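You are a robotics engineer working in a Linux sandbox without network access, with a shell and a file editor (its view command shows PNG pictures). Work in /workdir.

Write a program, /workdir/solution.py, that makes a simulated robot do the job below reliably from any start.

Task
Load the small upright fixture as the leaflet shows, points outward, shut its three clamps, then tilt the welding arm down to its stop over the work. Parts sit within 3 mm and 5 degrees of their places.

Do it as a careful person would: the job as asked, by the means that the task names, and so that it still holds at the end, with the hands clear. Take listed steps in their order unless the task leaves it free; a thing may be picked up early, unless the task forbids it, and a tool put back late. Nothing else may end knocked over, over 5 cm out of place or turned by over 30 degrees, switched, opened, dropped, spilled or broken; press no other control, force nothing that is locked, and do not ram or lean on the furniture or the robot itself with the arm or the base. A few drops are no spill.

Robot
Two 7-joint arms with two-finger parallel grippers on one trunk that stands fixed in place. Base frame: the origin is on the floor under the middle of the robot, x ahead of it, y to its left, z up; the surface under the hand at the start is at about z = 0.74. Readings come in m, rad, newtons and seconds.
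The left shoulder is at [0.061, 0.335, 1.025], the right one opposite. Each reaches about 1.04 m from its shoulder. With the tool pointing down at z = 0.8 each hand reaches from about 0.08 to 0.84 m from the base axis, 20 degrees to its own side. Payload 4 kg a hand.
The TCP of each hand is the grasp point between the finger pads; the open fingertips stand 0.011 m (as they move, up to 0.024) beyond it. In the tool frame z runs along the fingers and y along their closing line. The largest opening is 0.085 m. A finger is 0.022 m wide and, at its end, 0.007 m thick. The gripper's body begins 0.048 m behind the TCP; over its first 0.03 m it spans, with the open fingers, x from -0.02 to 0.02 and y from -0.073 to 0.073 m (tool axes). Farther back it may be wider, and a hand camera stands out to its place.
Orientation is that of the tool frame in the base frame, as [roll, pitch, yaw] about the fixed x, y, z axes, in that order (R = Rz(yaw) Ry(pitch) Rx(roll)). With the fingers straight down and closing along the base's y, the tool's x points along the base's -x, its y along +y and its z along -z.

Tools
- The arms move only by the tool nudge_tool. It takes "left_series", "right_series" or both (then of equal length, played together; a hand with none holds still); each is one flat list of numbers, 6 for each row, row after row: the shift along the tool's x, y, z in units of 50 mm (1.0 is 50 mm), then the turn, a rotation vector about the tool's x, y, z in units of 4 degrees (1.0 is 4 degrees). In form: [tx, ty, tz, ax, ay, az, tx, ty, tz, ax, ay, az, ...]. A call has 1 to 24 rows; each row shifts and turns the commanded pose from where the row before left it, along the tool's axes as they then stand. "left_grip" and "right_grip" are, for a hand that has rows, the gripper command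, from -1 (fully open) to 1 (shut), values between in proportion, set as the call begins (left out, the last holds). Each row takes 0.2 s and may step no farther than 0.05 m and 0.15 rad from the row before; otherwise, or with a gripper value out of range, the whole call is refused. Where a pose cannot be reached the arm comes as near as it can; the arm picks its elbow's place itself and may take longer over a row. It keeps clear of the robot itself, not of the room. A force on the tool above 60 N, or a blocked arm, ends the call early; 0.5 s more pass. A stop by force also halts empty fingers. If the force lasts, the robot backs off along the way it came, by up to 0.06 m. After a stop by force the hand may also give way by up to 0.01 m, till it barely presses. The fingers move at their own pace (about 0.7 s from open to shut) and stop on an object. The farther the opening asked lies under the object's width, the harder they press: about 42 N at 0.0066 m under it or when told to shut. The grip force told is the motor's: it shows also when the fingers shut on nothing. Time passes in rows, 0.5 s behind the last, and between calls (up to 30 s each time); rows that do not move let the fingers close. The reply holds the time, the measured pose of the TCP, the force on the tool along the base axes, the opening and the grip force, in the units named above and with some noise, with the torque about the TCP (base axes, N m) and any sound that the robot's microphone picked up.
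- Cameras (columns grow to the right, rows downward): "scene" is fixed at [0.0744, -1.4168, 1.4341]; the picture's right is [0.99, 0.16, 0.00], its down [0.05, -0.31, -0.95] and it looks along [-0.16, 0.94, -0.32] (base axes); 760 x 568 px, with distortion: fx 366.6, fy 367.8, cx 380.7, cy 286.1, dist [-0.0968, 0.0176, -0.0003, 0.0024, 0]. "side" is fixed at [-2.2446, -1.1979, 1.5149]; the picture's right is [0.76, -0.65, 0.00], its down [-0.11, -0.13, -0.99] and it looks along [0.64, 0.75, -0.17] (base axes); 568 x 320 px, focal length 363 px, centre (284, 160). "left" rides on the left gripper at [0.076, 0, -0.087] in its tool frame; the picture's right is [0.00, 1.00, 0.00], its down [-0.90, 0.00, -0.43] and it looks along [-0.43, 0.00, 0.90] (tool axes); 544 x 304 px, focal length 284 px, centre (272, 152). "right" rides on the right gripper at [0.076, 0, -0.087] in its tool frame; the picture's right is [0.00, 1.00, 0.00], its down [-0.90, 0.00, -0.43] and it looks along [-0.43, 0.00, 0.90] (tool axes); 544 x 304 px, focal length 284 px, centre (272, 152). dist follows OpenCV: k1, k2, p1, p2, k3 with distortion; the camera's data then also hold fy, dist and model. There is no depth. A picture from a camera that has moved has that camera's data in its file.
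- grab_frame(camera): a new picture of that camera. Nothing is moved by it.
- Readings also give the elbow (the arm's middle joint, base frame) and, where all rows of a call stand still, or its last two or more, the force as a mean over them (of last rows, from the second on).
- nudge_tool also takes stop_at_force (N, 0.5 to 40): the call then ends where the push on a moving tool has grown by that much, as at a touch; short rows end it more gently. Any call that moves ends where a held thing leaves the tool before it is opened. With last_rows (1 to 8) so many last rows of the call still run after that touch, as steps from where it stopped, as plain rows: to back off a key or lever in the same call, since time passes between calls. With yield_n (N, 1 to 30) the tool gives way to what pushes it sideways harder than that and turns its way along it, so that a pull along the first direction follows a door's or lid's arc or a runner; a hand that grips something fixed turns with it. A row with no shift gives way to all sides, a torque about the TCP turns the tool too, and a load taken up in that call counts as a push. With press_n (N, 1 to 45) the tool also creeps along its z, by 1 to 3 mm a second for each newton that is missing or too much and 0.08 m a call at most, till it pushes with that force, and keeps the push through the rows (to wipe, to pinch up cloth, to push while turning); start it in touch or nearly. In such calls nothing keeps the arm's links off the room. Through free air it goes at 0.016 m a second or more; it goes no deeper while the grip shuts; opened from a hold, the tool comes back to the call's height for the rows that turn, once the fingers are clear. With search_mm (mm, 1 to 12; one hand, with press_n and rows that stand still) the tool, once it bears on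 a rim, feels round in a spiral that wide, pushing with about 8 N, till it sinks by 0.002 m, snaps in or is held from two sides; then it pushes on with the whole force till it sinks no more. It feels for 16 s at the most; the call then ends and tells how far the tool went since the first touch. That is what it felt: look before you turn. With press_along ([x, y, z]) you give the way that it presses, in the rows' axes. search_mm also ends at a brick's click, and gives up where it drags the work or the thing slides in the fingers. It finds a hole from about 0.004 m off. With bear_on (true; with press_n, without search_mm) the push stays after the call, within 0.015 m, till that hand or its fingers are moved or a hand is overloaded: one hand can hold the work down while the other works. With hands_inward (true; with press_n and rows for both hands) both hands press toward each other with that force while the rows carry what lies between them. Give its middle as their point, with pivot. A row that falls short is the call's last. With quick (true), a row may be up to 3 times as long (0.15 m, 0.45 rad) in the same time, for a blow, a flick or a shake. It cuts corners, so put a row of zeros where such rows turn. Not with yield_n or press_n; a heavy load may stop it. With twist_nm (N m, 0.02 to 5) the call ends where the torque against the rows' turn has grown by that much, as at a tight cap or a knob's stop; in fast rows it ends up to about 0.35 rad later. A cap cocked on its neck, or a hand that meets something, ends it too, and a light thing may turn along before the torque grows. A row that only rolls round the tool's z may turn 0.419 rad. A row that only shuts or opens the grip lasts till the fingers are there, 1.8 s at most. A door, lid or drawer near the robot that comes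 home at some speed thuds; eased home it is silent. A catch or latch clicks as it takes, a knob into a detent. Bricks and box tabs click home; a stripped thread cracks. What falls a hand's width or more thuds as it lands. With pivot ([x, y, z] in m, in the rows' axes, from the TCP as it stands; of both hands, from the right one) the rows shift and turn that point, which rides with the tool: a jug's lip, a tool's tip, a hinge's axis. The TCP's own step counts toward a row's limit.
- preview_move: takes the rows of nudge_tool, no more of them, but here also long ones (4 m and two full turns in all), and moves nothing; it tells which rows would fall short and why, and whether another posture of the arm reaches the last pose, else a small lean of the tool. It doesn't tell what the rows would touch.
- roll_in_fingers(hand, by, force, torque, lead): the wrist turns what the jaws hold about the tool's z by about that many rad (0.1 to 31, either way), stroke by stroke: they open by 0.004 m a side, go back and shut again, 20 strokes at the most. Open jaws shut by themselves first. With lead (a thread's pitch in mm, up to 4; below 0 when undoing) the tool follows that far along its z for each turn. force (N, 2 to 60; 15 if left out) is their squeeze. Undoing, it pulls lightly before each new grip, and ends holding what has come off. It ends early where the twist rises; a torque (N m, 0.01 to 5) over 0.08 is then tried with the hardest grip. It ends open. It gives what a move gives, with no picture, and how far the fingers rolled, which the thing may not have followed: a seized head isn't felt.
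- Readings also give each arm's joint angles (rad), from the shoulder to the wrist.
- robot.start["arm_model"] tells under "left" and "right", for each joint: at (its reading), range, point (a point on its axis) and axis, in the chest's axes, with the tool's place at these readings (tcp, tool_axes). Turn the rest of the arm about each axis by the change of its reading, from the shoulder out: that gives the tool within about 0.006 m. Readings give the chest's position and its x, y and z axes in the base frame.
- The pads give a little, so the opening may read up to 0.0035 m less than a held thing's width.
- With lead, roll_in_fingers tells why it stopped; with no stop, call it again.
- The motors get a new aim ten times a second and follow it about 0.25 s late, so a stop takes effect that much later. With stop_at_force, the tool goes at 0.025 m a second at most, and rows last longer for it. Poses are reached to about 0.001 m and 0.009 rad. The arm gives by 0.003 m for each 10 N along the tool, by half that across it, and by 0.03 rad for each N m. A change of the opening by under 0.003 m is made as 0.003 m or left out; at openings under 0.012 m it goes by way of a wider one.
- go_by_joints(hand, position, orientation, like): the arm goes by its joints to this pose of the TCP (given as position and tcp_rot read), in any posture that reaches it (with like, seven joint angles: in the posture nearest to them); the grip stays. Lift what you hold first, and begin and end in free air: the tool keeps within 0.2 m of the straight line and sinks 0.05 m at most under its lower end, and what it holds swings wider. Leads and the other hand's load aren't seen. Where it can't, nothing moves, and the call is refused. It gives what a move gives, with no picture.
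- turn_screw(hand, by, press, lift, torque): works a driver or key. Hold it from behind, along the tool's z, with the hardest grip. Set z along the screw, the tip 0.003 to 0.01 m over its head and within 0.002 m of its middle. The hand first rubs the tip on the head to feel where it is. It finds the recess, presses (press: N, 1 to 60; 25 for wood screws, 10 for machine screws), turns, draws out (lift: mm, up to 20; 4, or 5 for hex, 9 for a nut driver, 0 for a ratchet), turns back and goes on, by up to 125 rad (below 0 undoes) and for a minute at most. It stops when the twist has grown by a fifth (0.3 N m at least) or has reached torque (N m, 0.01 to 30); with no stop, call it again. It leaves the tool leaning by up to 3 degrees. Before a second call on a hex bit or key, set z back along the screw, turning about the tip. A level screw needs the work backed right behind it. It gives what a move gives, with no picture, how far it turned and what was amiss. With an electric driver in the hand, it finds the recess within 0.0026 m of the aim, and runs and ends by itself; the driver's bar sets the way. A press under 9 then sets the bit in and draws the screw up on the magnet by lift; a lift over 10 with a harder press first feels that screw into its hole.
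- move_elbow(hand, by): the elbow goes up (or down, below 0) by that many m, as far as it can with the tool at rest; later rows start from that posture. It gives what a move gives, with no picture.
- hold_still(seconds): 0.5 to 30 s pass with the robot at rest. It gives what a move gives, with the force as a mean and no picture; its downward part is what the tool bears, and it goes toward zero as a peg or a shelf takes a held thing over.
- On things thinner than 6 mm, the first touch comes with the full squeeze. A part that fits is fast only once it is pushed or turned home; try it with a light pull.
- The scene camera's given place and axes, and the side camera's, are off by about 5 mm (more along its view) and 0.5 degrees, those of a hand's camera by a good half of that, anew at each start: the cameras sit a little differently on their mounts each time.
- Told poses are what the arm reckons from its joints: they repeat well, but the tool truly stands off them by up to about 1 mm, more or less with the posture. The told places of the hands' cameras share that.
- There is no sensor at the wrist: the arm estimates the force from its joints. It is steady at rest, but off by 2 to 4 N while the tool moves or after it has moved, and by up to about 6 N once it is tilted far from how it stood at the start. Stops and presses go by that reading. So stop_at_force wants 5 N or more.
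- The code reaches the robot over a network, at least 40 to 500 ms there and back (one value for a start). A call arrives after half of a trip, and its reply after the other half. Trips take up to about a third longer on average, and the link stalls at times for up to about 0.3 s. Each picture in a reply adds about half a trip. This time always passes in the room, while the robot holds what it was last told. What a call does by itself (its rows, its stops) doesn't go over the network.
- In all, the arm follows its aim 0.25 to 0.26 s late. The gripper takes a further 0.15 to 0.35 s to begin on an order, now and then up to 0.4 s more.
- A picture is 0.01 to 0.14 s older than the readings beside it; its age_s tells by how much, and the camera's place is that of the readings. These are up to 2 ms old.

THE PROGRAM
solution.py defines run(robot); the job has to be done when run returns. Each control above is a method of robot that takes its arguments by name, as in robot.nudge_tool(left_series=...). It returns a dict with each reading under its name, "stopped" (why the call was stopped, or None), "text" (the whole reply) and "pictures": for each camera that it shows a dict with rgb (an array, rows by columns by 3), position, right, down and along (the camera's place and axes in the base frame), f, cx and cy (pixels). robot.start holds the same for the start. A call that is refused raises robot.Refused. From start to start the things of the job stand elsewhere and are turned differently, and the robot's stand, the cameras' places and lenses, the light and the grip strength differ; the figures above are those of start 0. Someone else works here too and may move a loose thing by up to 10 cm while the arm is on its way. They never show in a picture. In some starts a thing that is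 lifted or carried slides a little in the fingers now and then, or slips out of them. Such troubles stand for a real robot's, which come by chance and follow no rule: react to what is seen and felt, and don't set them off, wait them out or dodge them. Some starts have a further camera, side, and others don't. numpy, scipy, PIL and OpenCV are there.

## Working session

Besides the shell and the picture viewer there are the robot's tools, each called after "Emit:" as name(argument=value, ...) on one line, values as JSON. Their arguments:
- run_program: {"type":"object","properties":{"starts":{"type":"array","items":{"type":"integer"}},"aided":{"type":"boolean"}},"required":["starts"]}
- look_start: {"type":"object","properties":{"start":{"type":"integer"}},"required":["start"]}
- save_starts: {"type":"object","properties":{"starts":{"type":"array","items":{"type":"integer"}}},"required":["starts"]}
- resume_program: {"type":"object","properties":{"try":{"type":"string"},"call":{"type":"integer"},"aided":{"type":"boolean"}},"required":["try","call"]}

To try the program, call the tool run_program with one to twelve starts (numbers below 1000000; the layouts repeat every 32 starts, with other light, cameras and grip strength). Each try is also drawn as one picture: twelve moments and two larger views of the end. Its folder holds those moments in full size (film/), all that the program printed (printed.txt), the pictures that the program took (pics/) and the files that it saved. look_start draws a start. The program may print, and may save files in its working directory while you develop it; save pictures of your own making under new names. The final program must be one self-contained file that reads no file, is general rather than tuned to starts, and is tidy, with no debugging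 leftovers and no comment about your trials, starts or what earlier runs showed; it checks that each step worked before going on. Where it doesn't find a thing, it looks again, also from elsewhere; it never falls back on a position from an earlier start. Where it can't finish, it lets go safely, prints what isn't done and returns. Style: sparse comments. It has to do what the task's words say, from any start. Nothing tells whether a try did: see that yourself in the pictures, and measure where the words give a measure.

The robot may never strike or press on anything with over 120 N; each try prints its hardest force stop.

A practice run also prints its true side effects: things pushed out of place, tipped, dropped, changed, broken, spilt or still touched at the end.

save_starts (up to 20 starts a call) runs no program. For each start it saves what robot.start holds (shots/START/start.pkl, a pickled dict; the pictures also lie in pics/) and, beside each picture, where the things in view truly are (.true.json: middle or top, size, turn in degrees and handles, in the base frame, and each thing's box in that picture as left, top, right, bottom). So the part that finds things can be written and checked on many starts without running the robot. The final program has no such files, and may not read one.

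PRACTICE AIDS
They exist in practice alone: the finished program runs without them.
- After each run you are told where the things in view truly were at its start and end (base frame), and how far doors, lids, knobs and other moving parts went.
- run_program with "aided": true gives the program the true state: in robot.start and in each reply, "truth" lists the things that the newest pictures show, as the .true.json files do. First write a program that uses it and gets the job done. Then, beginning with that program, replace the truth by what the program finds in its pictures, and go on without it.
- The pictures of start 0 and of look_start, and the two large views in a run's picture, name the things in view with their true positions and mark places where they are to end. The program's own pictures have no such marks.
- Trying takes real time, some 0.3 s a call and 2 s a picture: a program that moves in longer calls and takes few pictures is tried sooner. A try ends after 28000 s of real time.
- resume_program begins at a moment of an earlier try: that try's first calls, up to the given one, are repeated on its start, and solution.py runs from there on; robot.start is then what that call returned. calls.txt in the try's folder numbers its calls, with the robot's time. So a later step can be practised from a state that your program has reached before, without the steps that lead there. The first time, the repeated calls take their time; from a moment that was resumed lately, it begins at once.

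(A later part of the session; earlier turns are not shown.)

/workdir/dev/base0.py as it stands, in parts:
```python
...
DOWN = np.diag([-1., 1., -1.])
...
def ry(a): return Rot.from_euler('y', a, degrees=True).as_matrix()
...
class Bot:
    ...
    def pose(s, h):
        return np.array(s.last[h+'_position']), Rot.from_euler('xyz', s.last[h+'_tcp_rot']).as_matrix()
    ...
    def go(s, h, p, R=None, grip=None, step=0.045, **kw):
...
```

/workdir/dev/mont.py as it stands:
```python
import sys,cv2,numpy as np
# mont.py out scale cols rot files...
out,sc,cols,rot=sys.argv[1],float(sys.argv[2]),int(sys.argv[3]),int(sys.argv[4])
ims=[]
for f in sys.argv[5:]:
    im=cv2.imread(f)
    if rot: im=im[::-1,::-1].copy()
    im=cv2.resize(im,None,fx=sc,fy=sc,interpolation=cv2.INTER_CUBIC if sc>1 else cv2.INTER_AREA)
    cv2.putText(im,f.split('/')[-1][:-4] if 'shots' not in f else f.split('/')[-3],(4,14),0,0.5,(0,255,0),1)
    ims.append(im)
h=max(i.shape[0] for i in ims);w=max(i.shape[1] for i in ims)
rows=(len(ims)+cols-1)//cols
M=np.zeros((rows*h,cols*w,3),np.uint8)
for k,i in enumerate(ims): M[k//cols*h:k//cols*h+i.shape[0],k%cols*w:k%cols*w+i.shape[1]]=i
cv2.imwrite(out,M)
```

View /tmp/a.png

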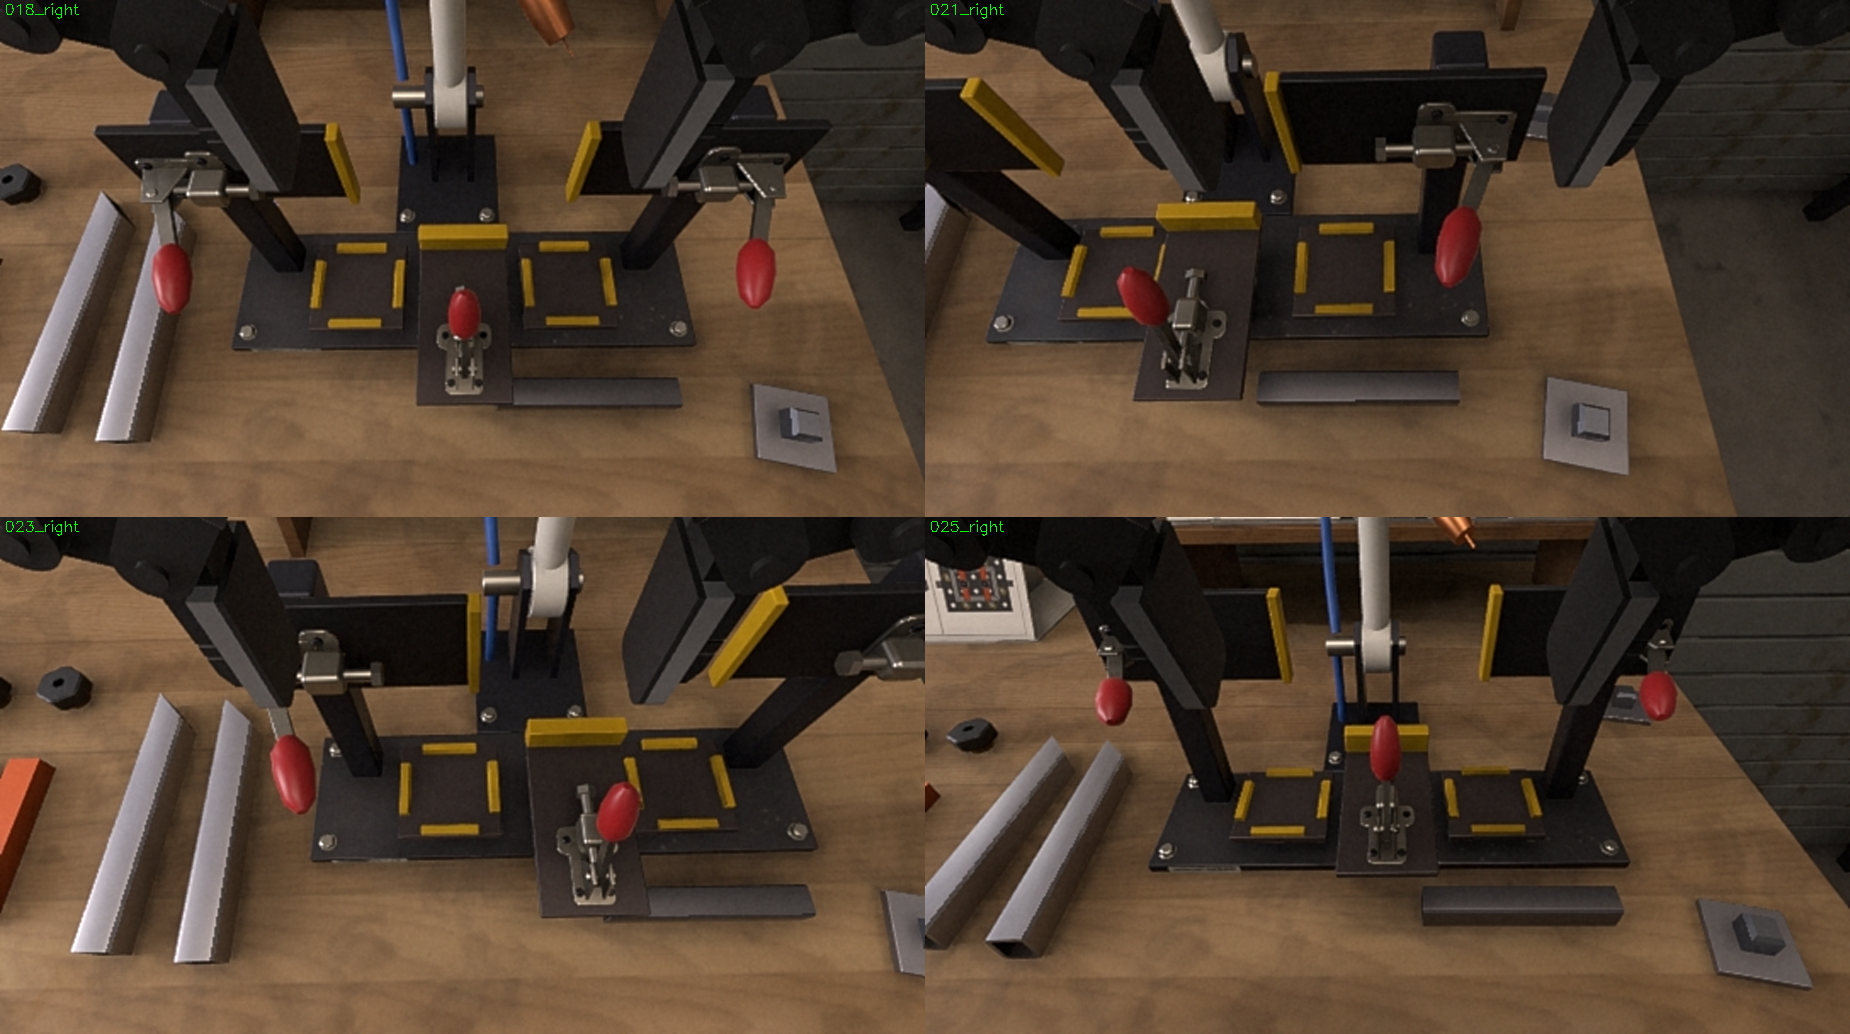

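View /tmp/b.png

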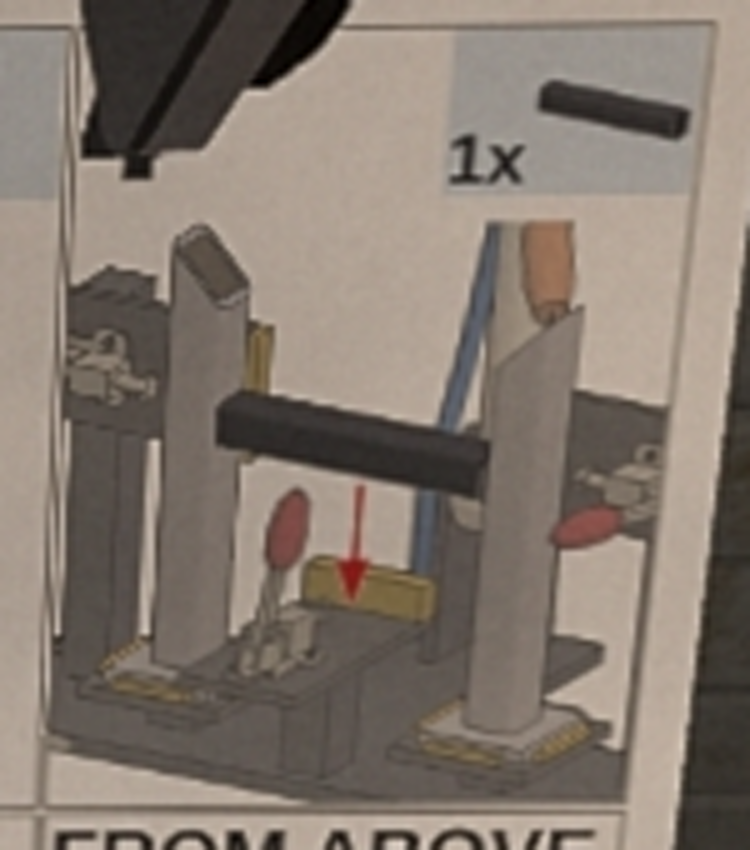

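View /tmp/c.png

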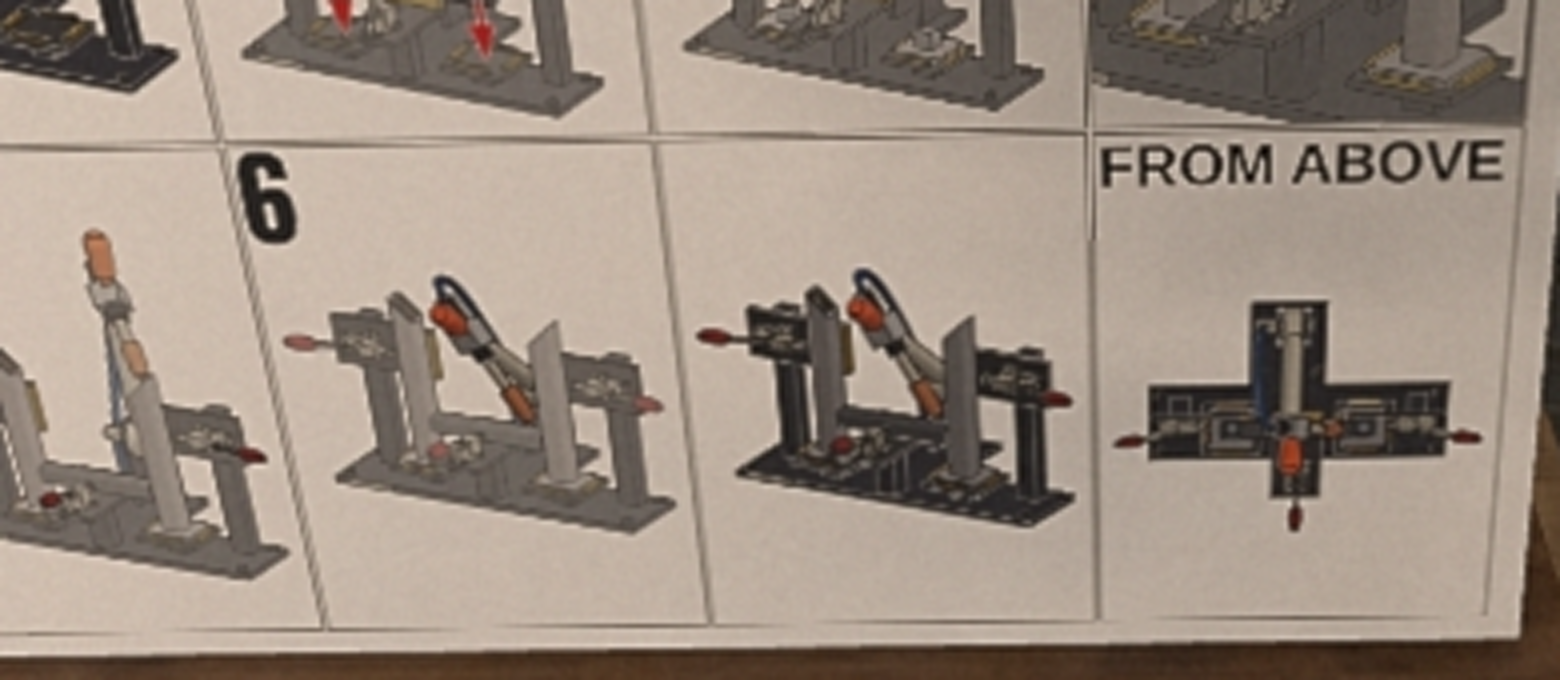

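```bash
cd /workdir; F=""; for s in 1 2 3 4 5 6 7 8 9 10; do F="$F shots/$s/pics/000_left.png shots/$s/pics/000_right.png"; done; python3 dev/mont.py /tmp/a.png 0.9 4 1 $F;  F=""; for s in 11 12 13 14 15 16 17 18 19 20 21; do F="$F shots/$s/pics/000_left.png shots/$s/pics/000_right.png"; done; python3 dev/mont.py /tmp/b.png 0.9 4 1 $F
```

```text
(no output)
```

View /tmp/a.png

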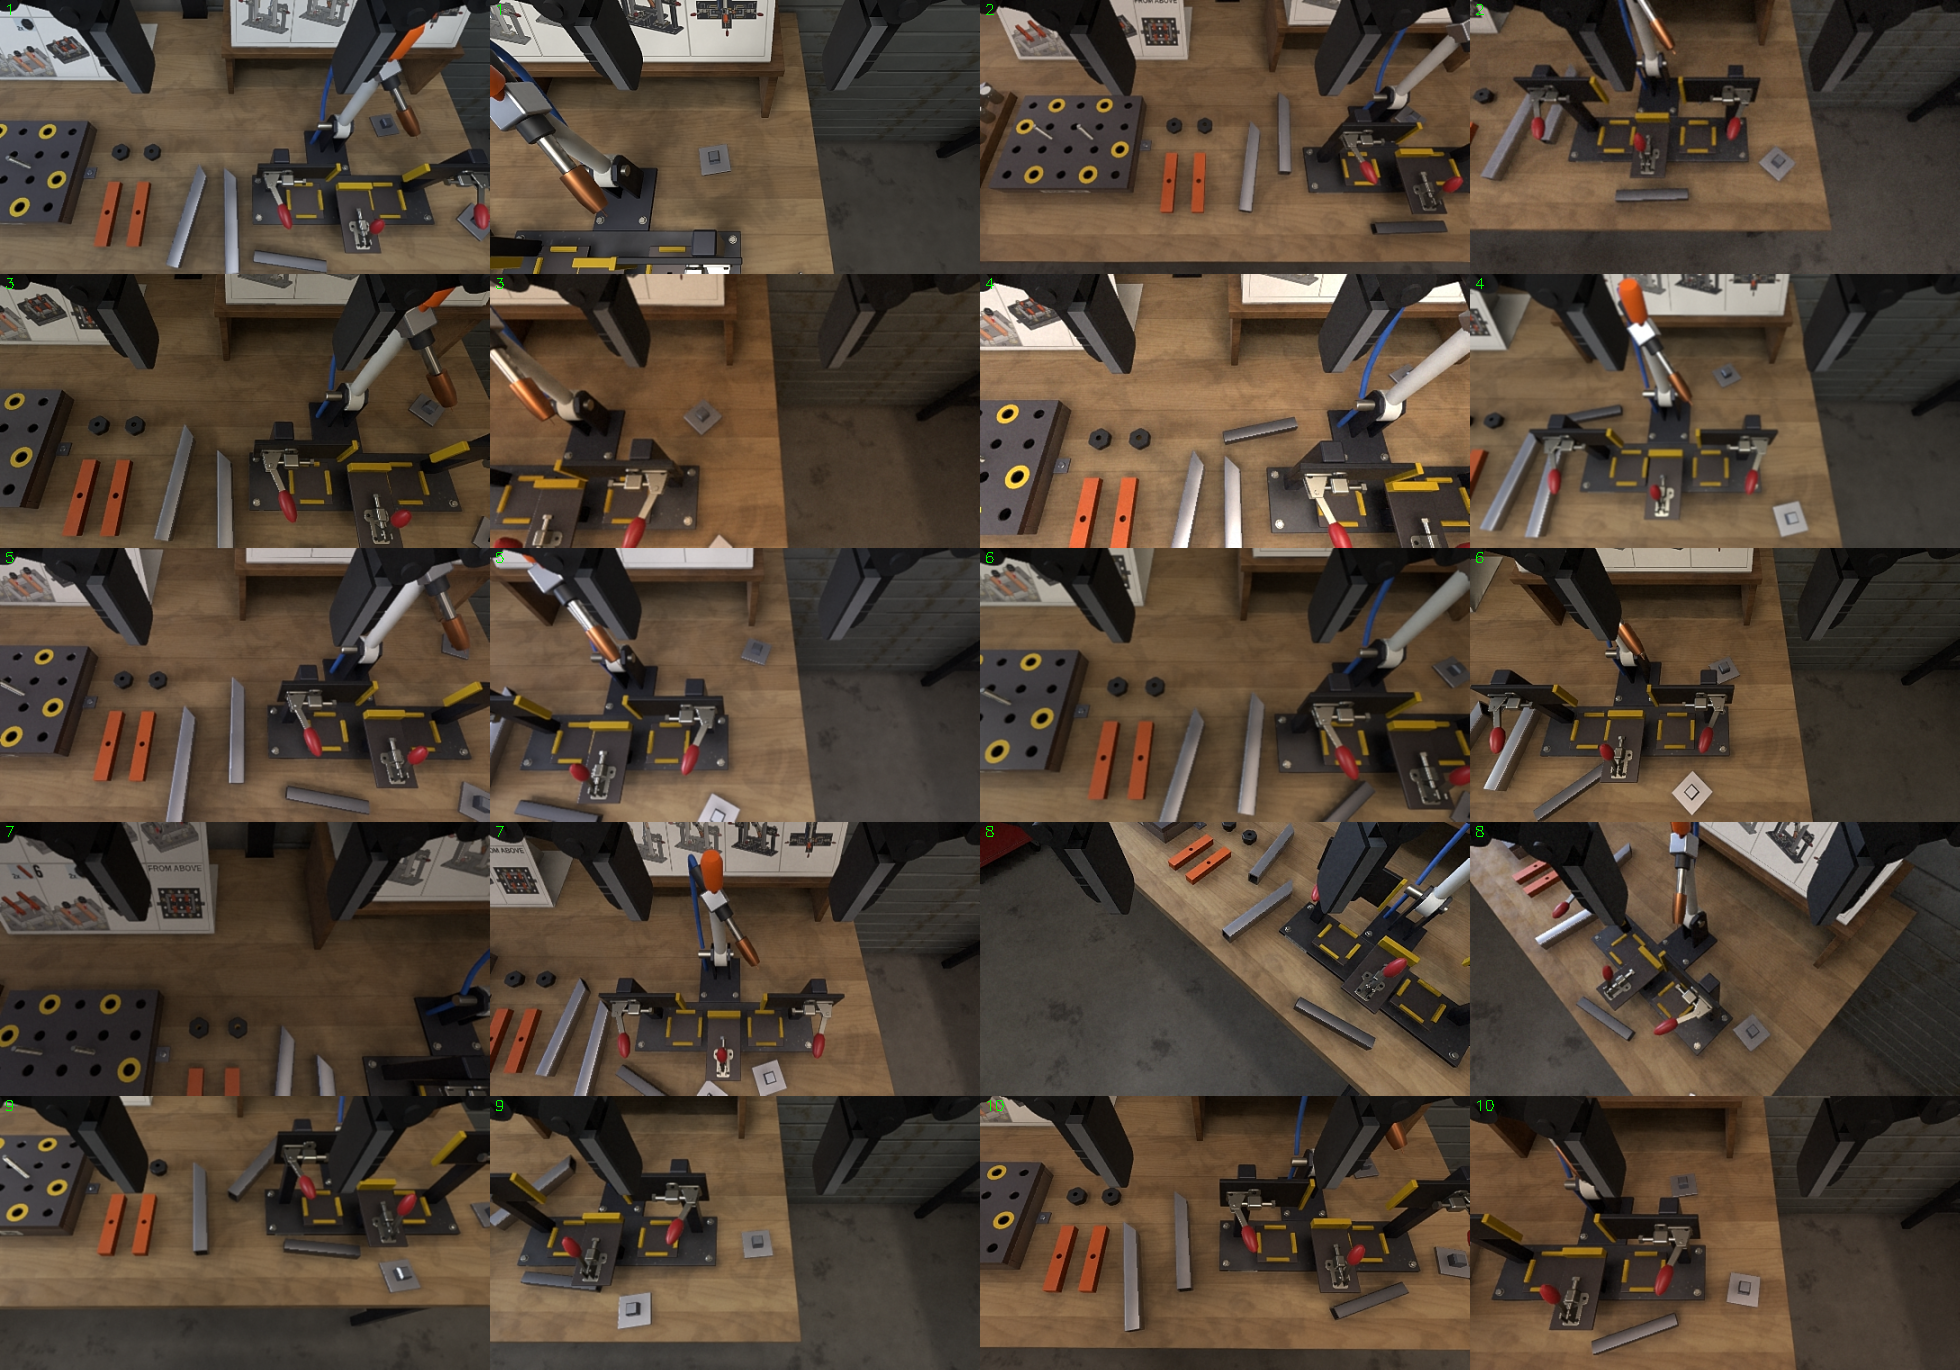

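View /tmp/b.png

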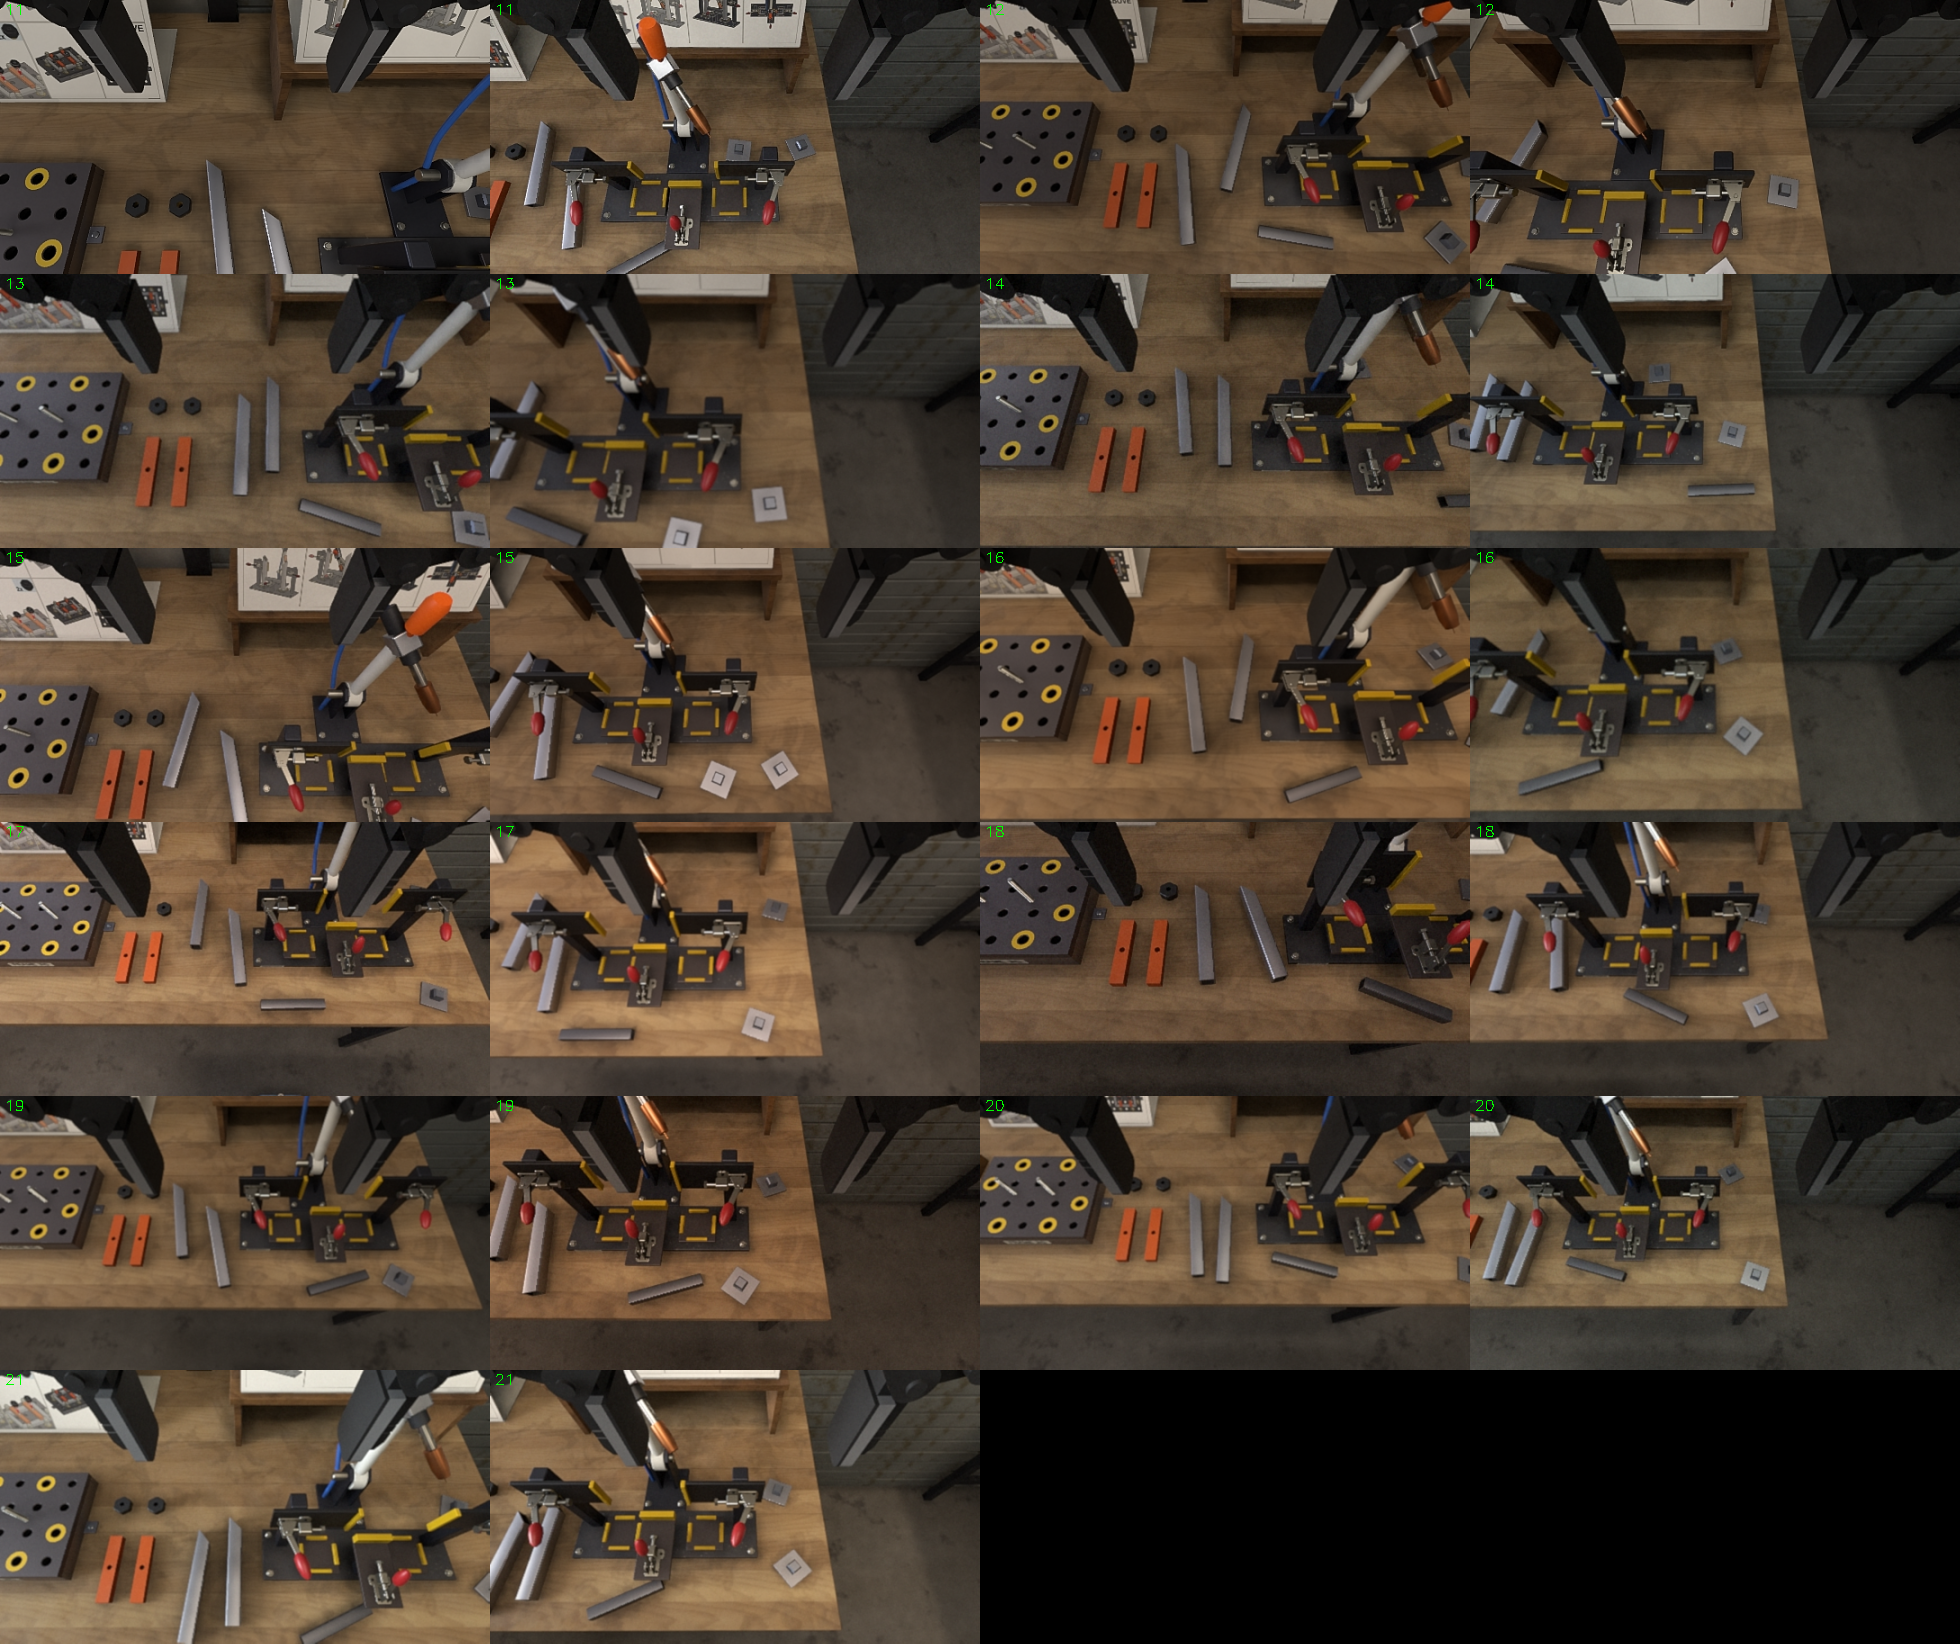

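```bash
cd /workdir; cat dev/base0.py > solution.py; cat >> solution.py <<'E'

def short(r,h):
    print('\n'.join('    '+l for l in r['text'].split('\n') if not l.startswith('chest') and not l.startswith('left_' if h=='right' else 'right_') and not any(k in l for k in ('position','tcp_rot','force','torque','opening','time:'))))
def prev(b,h,p,R):
    p0,R0=b.pose(h)
    rows=b.rows(p0,R0,np.array(p),R)
    r=b.r.preview_move(**{h+'_series':[float(x) for q in rows for x in q]})
    print('PREVIEW',{k:v for k,v in r.items() if k not in('truth','pictures')})
def run(robot):
    b = Bot(robot)
    r=b.go('left',[0.30,0.45,1.2],DOWN); short(r,'left')
    r=b.go('right',[0.40,-0.1,1.2],DOWN); short(r,'right')
    prev(b,'right',[0.45,0.2,1.2],DOWN)
    r=b.go('right',[0.45,0.05,1.2],DOWN); short(r,'right')
    r=b.go('right',[0.45,0.2,1.2],DOWN); short(r,'right')
    prev(b,'right',[0.45,0.2,1.2],DOWN)
    r=b.go('right',[0.45,-0.3,1.2],DOWN); short(r,'right')
    r=b.go('right',[0.3,-0.5,1.2],DOWN); short(r,'right')
    r=b.go('left',[0.45,0.1,1.2],DOWN); short(r,'left')
    r=b.go('left',[0.45,-0.2,1.2],DOWN); short(r,'left')
    r=b.go('left',[0.40,0.2,1.15],DOWN); short(r,'left')
    r=b.go('left',[0.40,0.2,1.05],ry(-45)@DOWN); short(r,'left')
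    r=b.go('left',[0.45,0.2,0.95],ry(-90)@DOWN); short(r,'left')
    r=b.go('left',[0.45,0.2,1.05],DOWN); short(r,'left')
    r=b.go('left',[0.45,0.2,1.0],ry(45)@DOWN); short(r,'left')
    for i in range(3):
        b.last=robot.nudge_tool(left_series=[0]*6); print(b.last['left_position'],b.last['left_tcp_rot'],b.last['left_joint angles'],b.last['time'])
    r=robot.go_by_joints(hand='left',position=[0.45,0.2,1.1],orientation=[3.1416,0,0]); print(r['text'])
    r=robot.move_elbow(hand='left',by=-0.1); print(r['text'])
E
```

```text
(no output)
```

Emit:
run_program(starts=[0])

```text
start 0: the program ran to its end; ended at 43 s after 20 calls; force stops 0; side effects: none; picture: runs/004_start0/film.png
truly, at the start (base frame, m): spigot foot middle [0.288, -0.319, 0.751], turned -101.0 degrees; pointed upright middle [0.374, 0.133, 0.752], turned -88.0 degrees; spigot foot middle [0.536, -0.324, 0.751], turned 168.0 degrees; pointed upright middle [0.381, 0.19, 0.752], turned -92.0 degrees; short cross tube middle [0.31, -0.179, 0.75], turned -90.0 degrees; right fixture clamp plunger middle [0.386, -0.212, 0.892], slid to 0.0121 (shut -0.001, open 0.014); left fixture clamp plunger middle [0.386, 0.023, 0.892], slid to 0.0121 (shut -0.001, open 0.014); right fixture clamp lever middle [0.345, -0.229, 0.892], turned to 98.0 degrees (shut 0.0, open 98.0); left fixture clamp lever middle [0.345, 0.039, 0.892], turned to 98.0 degrees (shut 0.0, open 98.0); welding arm middle [0.509, -0.087, 0.932], turned to 0.0 degrees (shut 0.0, open 50.0); middle fixture clamp lever middle [0.326, -0.095, 0.862], turned to 98.0 degrees (shut 0.0, open 98.0); middle fixture clamp plunger middle [0.342, -0.095, 0.822], slid to 0.0121 (shut -0.001, open 0.014); leaflet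 middle [0.74, -0.098, 1.013], turned -90.0 degrees; star nut middle [0.485, 0.28, 0.751], turned -90.0 degrees; clamp bridge middle [0.365, 0.288, 0.748], turned -90.0 degrees
truly, at the end (base frame, m): spigot foot middle [0.288, -0.319, 0.751], turned -101.0 degrees; pointed upright middle [0.374, 0.133, 0.752], turned -88.0 degrees; spigot foot middle [0.536, -0.324, 0.751], turned 168.0 degrees; pointed upright middle [0.381, 0.19, 0.752], turned -92.0 degrees; short cross tube middle [0.31, -0.179, 0.75], turned -90.0 degrees; left fixture clamp plunger middle [0.386, 0.023, 0.892], slid to 0.0121 (shut -0.001, open 0.014); left fixture clamp lever middle [0.345, 0.039, 0.892], turned to 98.0 degrees (shut 0.0, open 98.0); welding arm middle [0.509, -0.087, 0.932], turned to 0.0 degrees (shut 0.0, open 50.0); star nut middle [0.485, 0.28, 0.751], turned -90.0 degrees; clamp bridge middle [0.365, 0.288, 0.748], turned -90.0 degrees; star nut middle [0.485, 0.345, 0.751], turned -90.0 degrees; clamp bridge middle [0.365, 0.345, 0.748], turned -90.0 degrees; middle fixture clamp lever middle [0.326, -0.095, 0.862], turned to 98.0 degrees (shut 0.0, open 98.0); right fixture clamp lever middle [0.345, -0.229, 0.892], turned to 98.0 degrees (shut 0.0, open 98.0); middle fixture clamp plunger middle [0.342, -0.095, 0.822], slid to 0.0121 (shut -0.001, open 0.014); right fixture clamp plunger middle [0.386, -0.212, 0.892], slid to 0.0121 (shut -0.001, open 0.014)
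truly, parts that move: right fixture clamp plunger slides from -1 (shut) to 14 (open) mm: 12.1 at the start, 12.1 to 12.1 on the way, 12.1 at the end; left fixture clamp plunger slides from -1 (shut) to 14 (open) mm: 12.1 at the start, 12.1 to 12.1 on the way, 12.1 at the end; right fixture clamp lever turns from 0 (shut) to 98 (open) degrees: 98 at the start, 98 to 98 on the way, 98 at the end; left fixture clamp lever turns from 0 (shut) to 98 (open) degrees: 98 at the start, 98 to 98 on the way, 98 at the end; welding arm turns from 0 (shut) to 50 (open) degrees: 0 at the start, 0 to 0 on the way, 0 at the end; middle fixture clamp lever turns from 0 (shut) to 98 (open) degrees: 98 at the start, 98 to 98 on the way, 98 at the end; middle fixture clamp plunger slides from -1 (shut) to 14 (open) mm: 12.1 at the start, 12.1 to 12.1 on the way, 12.1 at the end
 the shoulder); short by 0.009 m and 0.052 rad)
    left joints allow a turn about the tool's z of: [3.491, -3.84]
go left [0.45 0.2  1.05] err [ 0.4 -0.1  0. ] 0.88 F [-0.8, 0.1, 1.7] op 0.0851 t 28.8 None []
    left_joint angles: [-2.005, -0.632, -1.639, 1.511, 2.525, -1.583, 0.337]
    left_elbow: [0.1559, 0.095, 1.3609]
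    left joints allow a turn about the tool's z of: [3.142, -3.665]
go left [0.45 0.2  1.  ] err [-0.2  0.3  1.3] 2.12 F [1.9, -0.4, -0.5] op 0.0851 t 31.3 None []
    left_joint angles: [-2.932, -0.829, -3.058, 1.002, 2.972, -2.054, -0.143]
    left_elbow: [0.36, 0.2482, 1.3091]
    left joints allow a turn about the tool's z of: [3.142, -2.793]
[0.4496, 0.2001, 1.0016] [-3.135, -0.747, 3.133] [-2.93, -0.827, -3.054, 1.002, 2.971, -2.054, -0.141] 32.1
[0.4496, 0.2001, 1.0017] [-3.135, -0.747, 3.133] [-2.93, -0.827, -3.054, 1.004, 2.971, -2.054, -0.141] 33.0
[0.4496, 0.2001, 1.0016] [-3.135, -0.747, 3.133] [-2.93, -0.827, -3.054, 1.002, 2.971, -2.054, -0.141] 33.8
time: 41.7
left_position: [0.4498, 0.1999, 1.0997]
left_tcp_rot: [-3.136, -0.002, -0.006]
left_wrist_force: [0.5, -1.7, 1.7]
left_torque: [0.19, -0.03, -0.02]
left_opening: 0.0851
left_grasp_force: 0.1
left_joint angles: [-2.035, -0.801, -1.293, 1.389, 2.328, -1.892, -2.609]
left_elbow: [0.188, 0.0519, 1.3129]
right_position: [0.3024, -0.5006, 1.2005]
right_tcp_rot: [-3.136, -0.002, -3.14]
right_wrist_force: [-0.4, -1.7, -0.5]
right_torque: [0.04, -0.06, -0.04]
right_opening: 0.0851
right_grasp_force: 0.1
right_joint angles: [1.447, -0.651, 0.976, 1.414, 0.606, 2.051, 2.869]
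right_elbow: [0.037, -0.5802, 1.3629]
chest position: [-0.0002, 0.0, 1.0247]
chest axes: [[1.0, 0.0, 0.0], [0.0, 1.0, 0.0], [0.0, 0.0, 1.0]]
time: 42.9
left_position: [0.45, 0.2006, 1.0997]
left_tcp_rot: [3.14, -0.003, 0.002]
left_wrist_force: [-0.4, 0.4, 1.3]
left_torque: [-0.09, 0.04, -0.03]
left_opening: 0.0851
left_grasp_force: 0.0
left_joint angles: [-2.1, -0.937, -1.107, 1.395, 2.192, -2.047, -2.48]
left_elbow: [0.2249, 0.03, 1.2699]
left hand out of reach, approached as far as the arm can: row 1
right_position: [0.3023, -0.5006, 1.2006]
right_tcp_rot: [-3.136, -0.002, -3.14]
right_wrist_force: [-0.8, -1.0, 0.0]
right_torque: [0.01, -0.11, -0.03]
right_opening: 0.0851
right_grasp_force: 0.1
right_joint angles: [1.447, -0.651, 0.976, 1.415, 0.606, 2.051, 2.871]
right_elbow: [0.037, -0.5802, 1.3629]
chest position: [-0.0002, 0.0, 1.0247]
chest axes: [[1.0, 0.0, 0.0], [0.0, 1.0, 0.0], [0.0, 0.0, 1.0]]
```

```bash
cd /workdir; head -c 7000 runs/004_start0/printed.txt
```

```text
go left [0.3  0.45 1.2 ] err [-0.6  0.1 -1.5] 0.4 F [1.0, -1.6, 1.6] op 0.0851 t 3.9 None []
    left_joint angles: [1.152, -0.412, 0.998, 1.482, 0.354, 1.871, 3.06]
    left_elbow: [0.001, 0.4831, 1.413]
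    left joints allow a turn about the tool's z of: [0.349, -6.283]
go right [ 0.4 -0.1  1.2] err [-0.4  0.3 -0.4] 0.24 F [-0.2, -1.2, -0.9] op 0.0851 t 5.3 None []
    right_joint angles: [2.953, -0.517, 1.665, 1.094, 0.557, 1.941, 2.086]
    right_elbow: [0.2611, -0.3561, 1.3941]
    right joints allow a turn about the tool's z of: [5.236, -1.047]
PREVIEW {'stopped': None, 'text': 'right hand would fall short: row 1, 2, 3, 4, 5, 6, 7 (row 1: joint 1 at its end (1 is at the shoulder); short by 0.018 m and 0.0 rad; no clear posture reaches the last pose from here; it does with the tool turned by [0.367, -0.367, 0.0] rad about the base axes)', 'right hand would fall short': 'row 1, 2, 3, 4, 5, 6, 7 (row 1: joint 1 at its end (1 is at the shoulder); short by 0.018 m and 0.0 rad; no clear posture reaches the last pose from here; it does with the tool turned by [0.367, -0.367, 0.0] rad about the base axes)'}
go right [0.45 0.05 1.2 ] err [ -41.5 -126.4    0.9] 0.63 F [-0.6, -0.3, -1.2] op 0.0851 t 6.2 None []
    right_joint angles: [3.058, -0.553, 1.705, 1.021, 0.593, 1.96, 2.059]
    right_elbow: [0.2761, -0.3348, 1.386]
    right hand out of reach, approached as far as the arm can: row 1 (row 1: joint 1 at its end (1 is at the shoulder); short by 0.014 m and 0.0 rad)
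    right joints allow a turn about the tool's z of: [5.061, -1.047]
go right [0.45 0.2  1.2 ] err [ -40.1 -274.8    1.4] 0.71 F [-0.8, -0.7, -0.7] op 0.0851 t 7.1 None []
    right_joint angles: [3.067, -0.557, 1.709, 1.012, 0.599, 1.962, 2.059]
    right_elbow: [0.277, -0.3339, 1.3851]
    right hand out of reach, approached as far as the arm can: row 1 (row 1: joint 1 at its end (1 is at the shoulder); short by 0.038 m and 0.0 rad)
    right joints allow a turn about the tool's z of: [5.061, -1.047]
PREVIEW {'stopped': None, 'text': 'right hand would fall short: row 1, 2, 3, 4, 5, 6, 7 (row 1: joint 1 at its end (1 is at the shoulder); short by 0.039 m and 0.0 rad; no clear posture reaches the last pose from here; it does with the tool turned by [0.367, -0.367, 0.0] rad about the base axes)', 'right hand would fall short': 'row 1, 2, 3, 4, 5, 6, 7 (row 1: joint 1 at its end (1 is at the shoulder); short by 0.039 m and 0.0 rad; no clear posture reaches the last pose from here; it does with the tool turned by [0.367, -0.367, 0.0] rad about the base axes)'}
go right [ 0.45 -0.3   1.2 ] err [-0.5  0.1  0. ] 0.61 F [-0.2, 0.1, 0.0] op 0.0851 t 9.8 None []
    right_joint angles: [2.351, -0.585, 1.419, 1.169, 0.637, 1.979, 2.463]
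    right_elbow: [0.2271, -0.4841, 1.379]
    right joints allow a turn about the tool's z of: [6.109, -0.698]
go right [ 0.3 -0.5  1.2] err [ 2.5 -0.5  0.6] 0.4 F [0.0, -1.5, -0.1] op 0.0851 t 12.3 None []
    right_joint angles: [1.449, -0.651, 0.977, 1.414, 0.606, 2.051, 2.871]
    right_elbow: [0.037, -0.5802, 1.3629]
    right joints allow a turn about the tool's z of: [6.283, -0.175]
go left [0.45 0.1  1.2 ] err [1.2 0.1 0.4] 0.4 F [0.0, -1.9, 0.6] op 0.0851 t 14.8 None []
    left_joint angles: [0.941, 0.422, 0.798, 0.909, -0.312, 1.915, 2.847]
    left_elbow: [0.1701, 0.192, 1.4069]
    left joints allow a turn about the tool's z of: [0.175, -6.109]
go left [ 0.45 -0.2   1.2 ] err [  0.2 168.7   0. ] 0.58 F [-0.3, 0.6, 1.2] op 0.0851 t 17.9 None []
    left_joint angles: [0.74, 0.639, -0.01, 0.445, 0.003, 2.047, 2.393]
    left_elbow: [0.2489, 0.1651, 1.3619]
    left hand out of reach, approached as far as the arm can: row 4 (row 4: joint 6 at its end (1 is at the shoulder); short by 0.039 m and 0.0 rad)
    left joints allow a turn about the tool's z of: [0.698, -5.585]
go left [0.4  0.2  1.15] err [-0.7 -0.4  0.5] 0.23 F [-0.5, -1.1, 2.0] op 0.0851 t 20.5 None []
    left_joint angles: [0.375, 0.115, 0.014, 1.401, 0.0, 1.621, 2.779]
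    left_elbow: [0.107, 0.317, 1.4431]
    left joints allow a turn about the tool's z of: [0.175, -5.934]
go left [0.4  0.2  1.05] err [0.3 0.2 0.1] 0.43 F [-0.2, -2.9, 1.9] op 0.0851 t 23.3 None []
    left_joint angles: [0.166, -0.234, -0.494, 2.323, 0.77, 0.518, 1.873]
    left_elbow: [-0.0381, 0.3532, 1.4331]
    left joints allow a turn about the tool's z of: [1.396, -5.061]
go left [0.45 0.2  0.95] err [-36.9   0.   74.3] 33.34 F [-1.1, -2.6, 1.2] op 0.0851 t 25.8 None []
    left_joint angles: [-0.611, -0.283, -1.211, 2.538, 1.916, 0.325, 0.642]
    left_elbow: [-0.0469, 0.2668, 1.427]
    left hand out of reach, approached as far as the arm can: row 2 (row 2: joint 4 at its end (1 is at the shoulder); short by 0.009 m and 0.052 rad)
    left joints allow a turn about the tool's z of: [3.491, -3.84]
go left [0.45 0.2  1.05] err [ 0.4 -0.1  0. ] 0.88 F [-0.8, 0.1, 1.7] op 0.0851 t 28.8 None []
    left_joint angles: [-2.005, -0.632, -1.639, 1.511, 2.525, -1.583, 0.337]
    left_elbow: [0.1559, 0.095, 1.3609]
    left joints allow a turn about the tool's z of: [3.142, -3.665]
go left [0.45 0.2  1.  ] err [-0.2  0.3  1.3] 2.12 F [1.9, -0.4, -0.5] op 0.0851 t 31.3 None []
    left_joint angles: [-2.932, -0.829, -3.058, 1.002, 2.972, -2.054, -0.143]
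    left_elbow: [0.36, 0.2482, 1.3091]
    left joints allow a turn about the tool's z of: [3.142, -2.793]
[0.4496, 0.2001, 1.0016] [-3.135, -0.747, 3.133] [-2.93, -0.827, -3.054, 1.002, 2.971, -2.054, -0.141] 32.1
[0.4496, 0.2001, 1.0017] [-3.135, -0.747, 3.133] [-2.93, -0.827, -3.054, 1.004, 2.971, -2.054, -0.141] 33.0
[0.4496, 0.2001, 1.0016] [-3.135, -0.747, 3.133] [-2.93, -0.827, -3.054, 1.002, 2.971, -2.054, -0.141] 33.8
time: 41.7
left_position: [0.4498, 0.1999, 1.0997]
left_tcp_rot: [-3.136, -0.002, -0.006]
left_wrist_force: [0.5, -1.7, 1.7]
left_torque: [0.19, -0.03, -0.02]
left_opening: 0.0851
left_grasp_force: 0.1
left_joint angles: [-2.035, -0.801, -1.293, 1.389, 2.328, -1.892, -2.609]
left_elbow: [0.188, 0.0519, 1.3129]
right_position: [0.3024, -0.5006, 1.2005]
right_tcp_rot: [-3.136, -0.002, -3.14]
right_wrist_force: [-0.4, -1.7, -0.5]
right_torque: [0.04, -0.06, -0.04]
right_opening: 0.0851
right_grasp_force: 0.1
right_joint angles: [1.447, -0.651, 0.976, 1.414, 0.606, 2.051, 2.869]
right_elbow: [0.037, -0.5802, 1.3629]
chest position: [-0.0002, 0.0, 1.0247]
chest axes: [[1.0, 0.0, 0.0], [0.0, 1.0, 0.0], [0.0, 0.0, 1.0]]
time: 42.9
left_position: [0.45, 0.2006, 1.0997]
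left_tcp_rot: [3.14, -0.003, 0.002]
left_wrist_force: [-0.4, 0.4, 1.3]
left_torque: [-0.09, 0.04, -0.03]
left_opening: 0.0851
left_grasp_force: 0.0
left_joint angles: [-2.1, -0.937, -1.107, 1.395, 2.192, -2.047, -2.48]
left_elbow: [0.2249, 0.03, 1.2699]
left hand out of reach, approached as far as the arm can: row 1
right_position: [0.3023, -0.5006, 1.2006]
right_tcp_rot: [-3.136, -0.002, -3.14]
right_wrist_force: [-0.8, -1.0, 0.0]
right_torque: [0.01, -0.11, -0.03]
right_opening: 0.0851
right_grasp_force: 0.1
right
```

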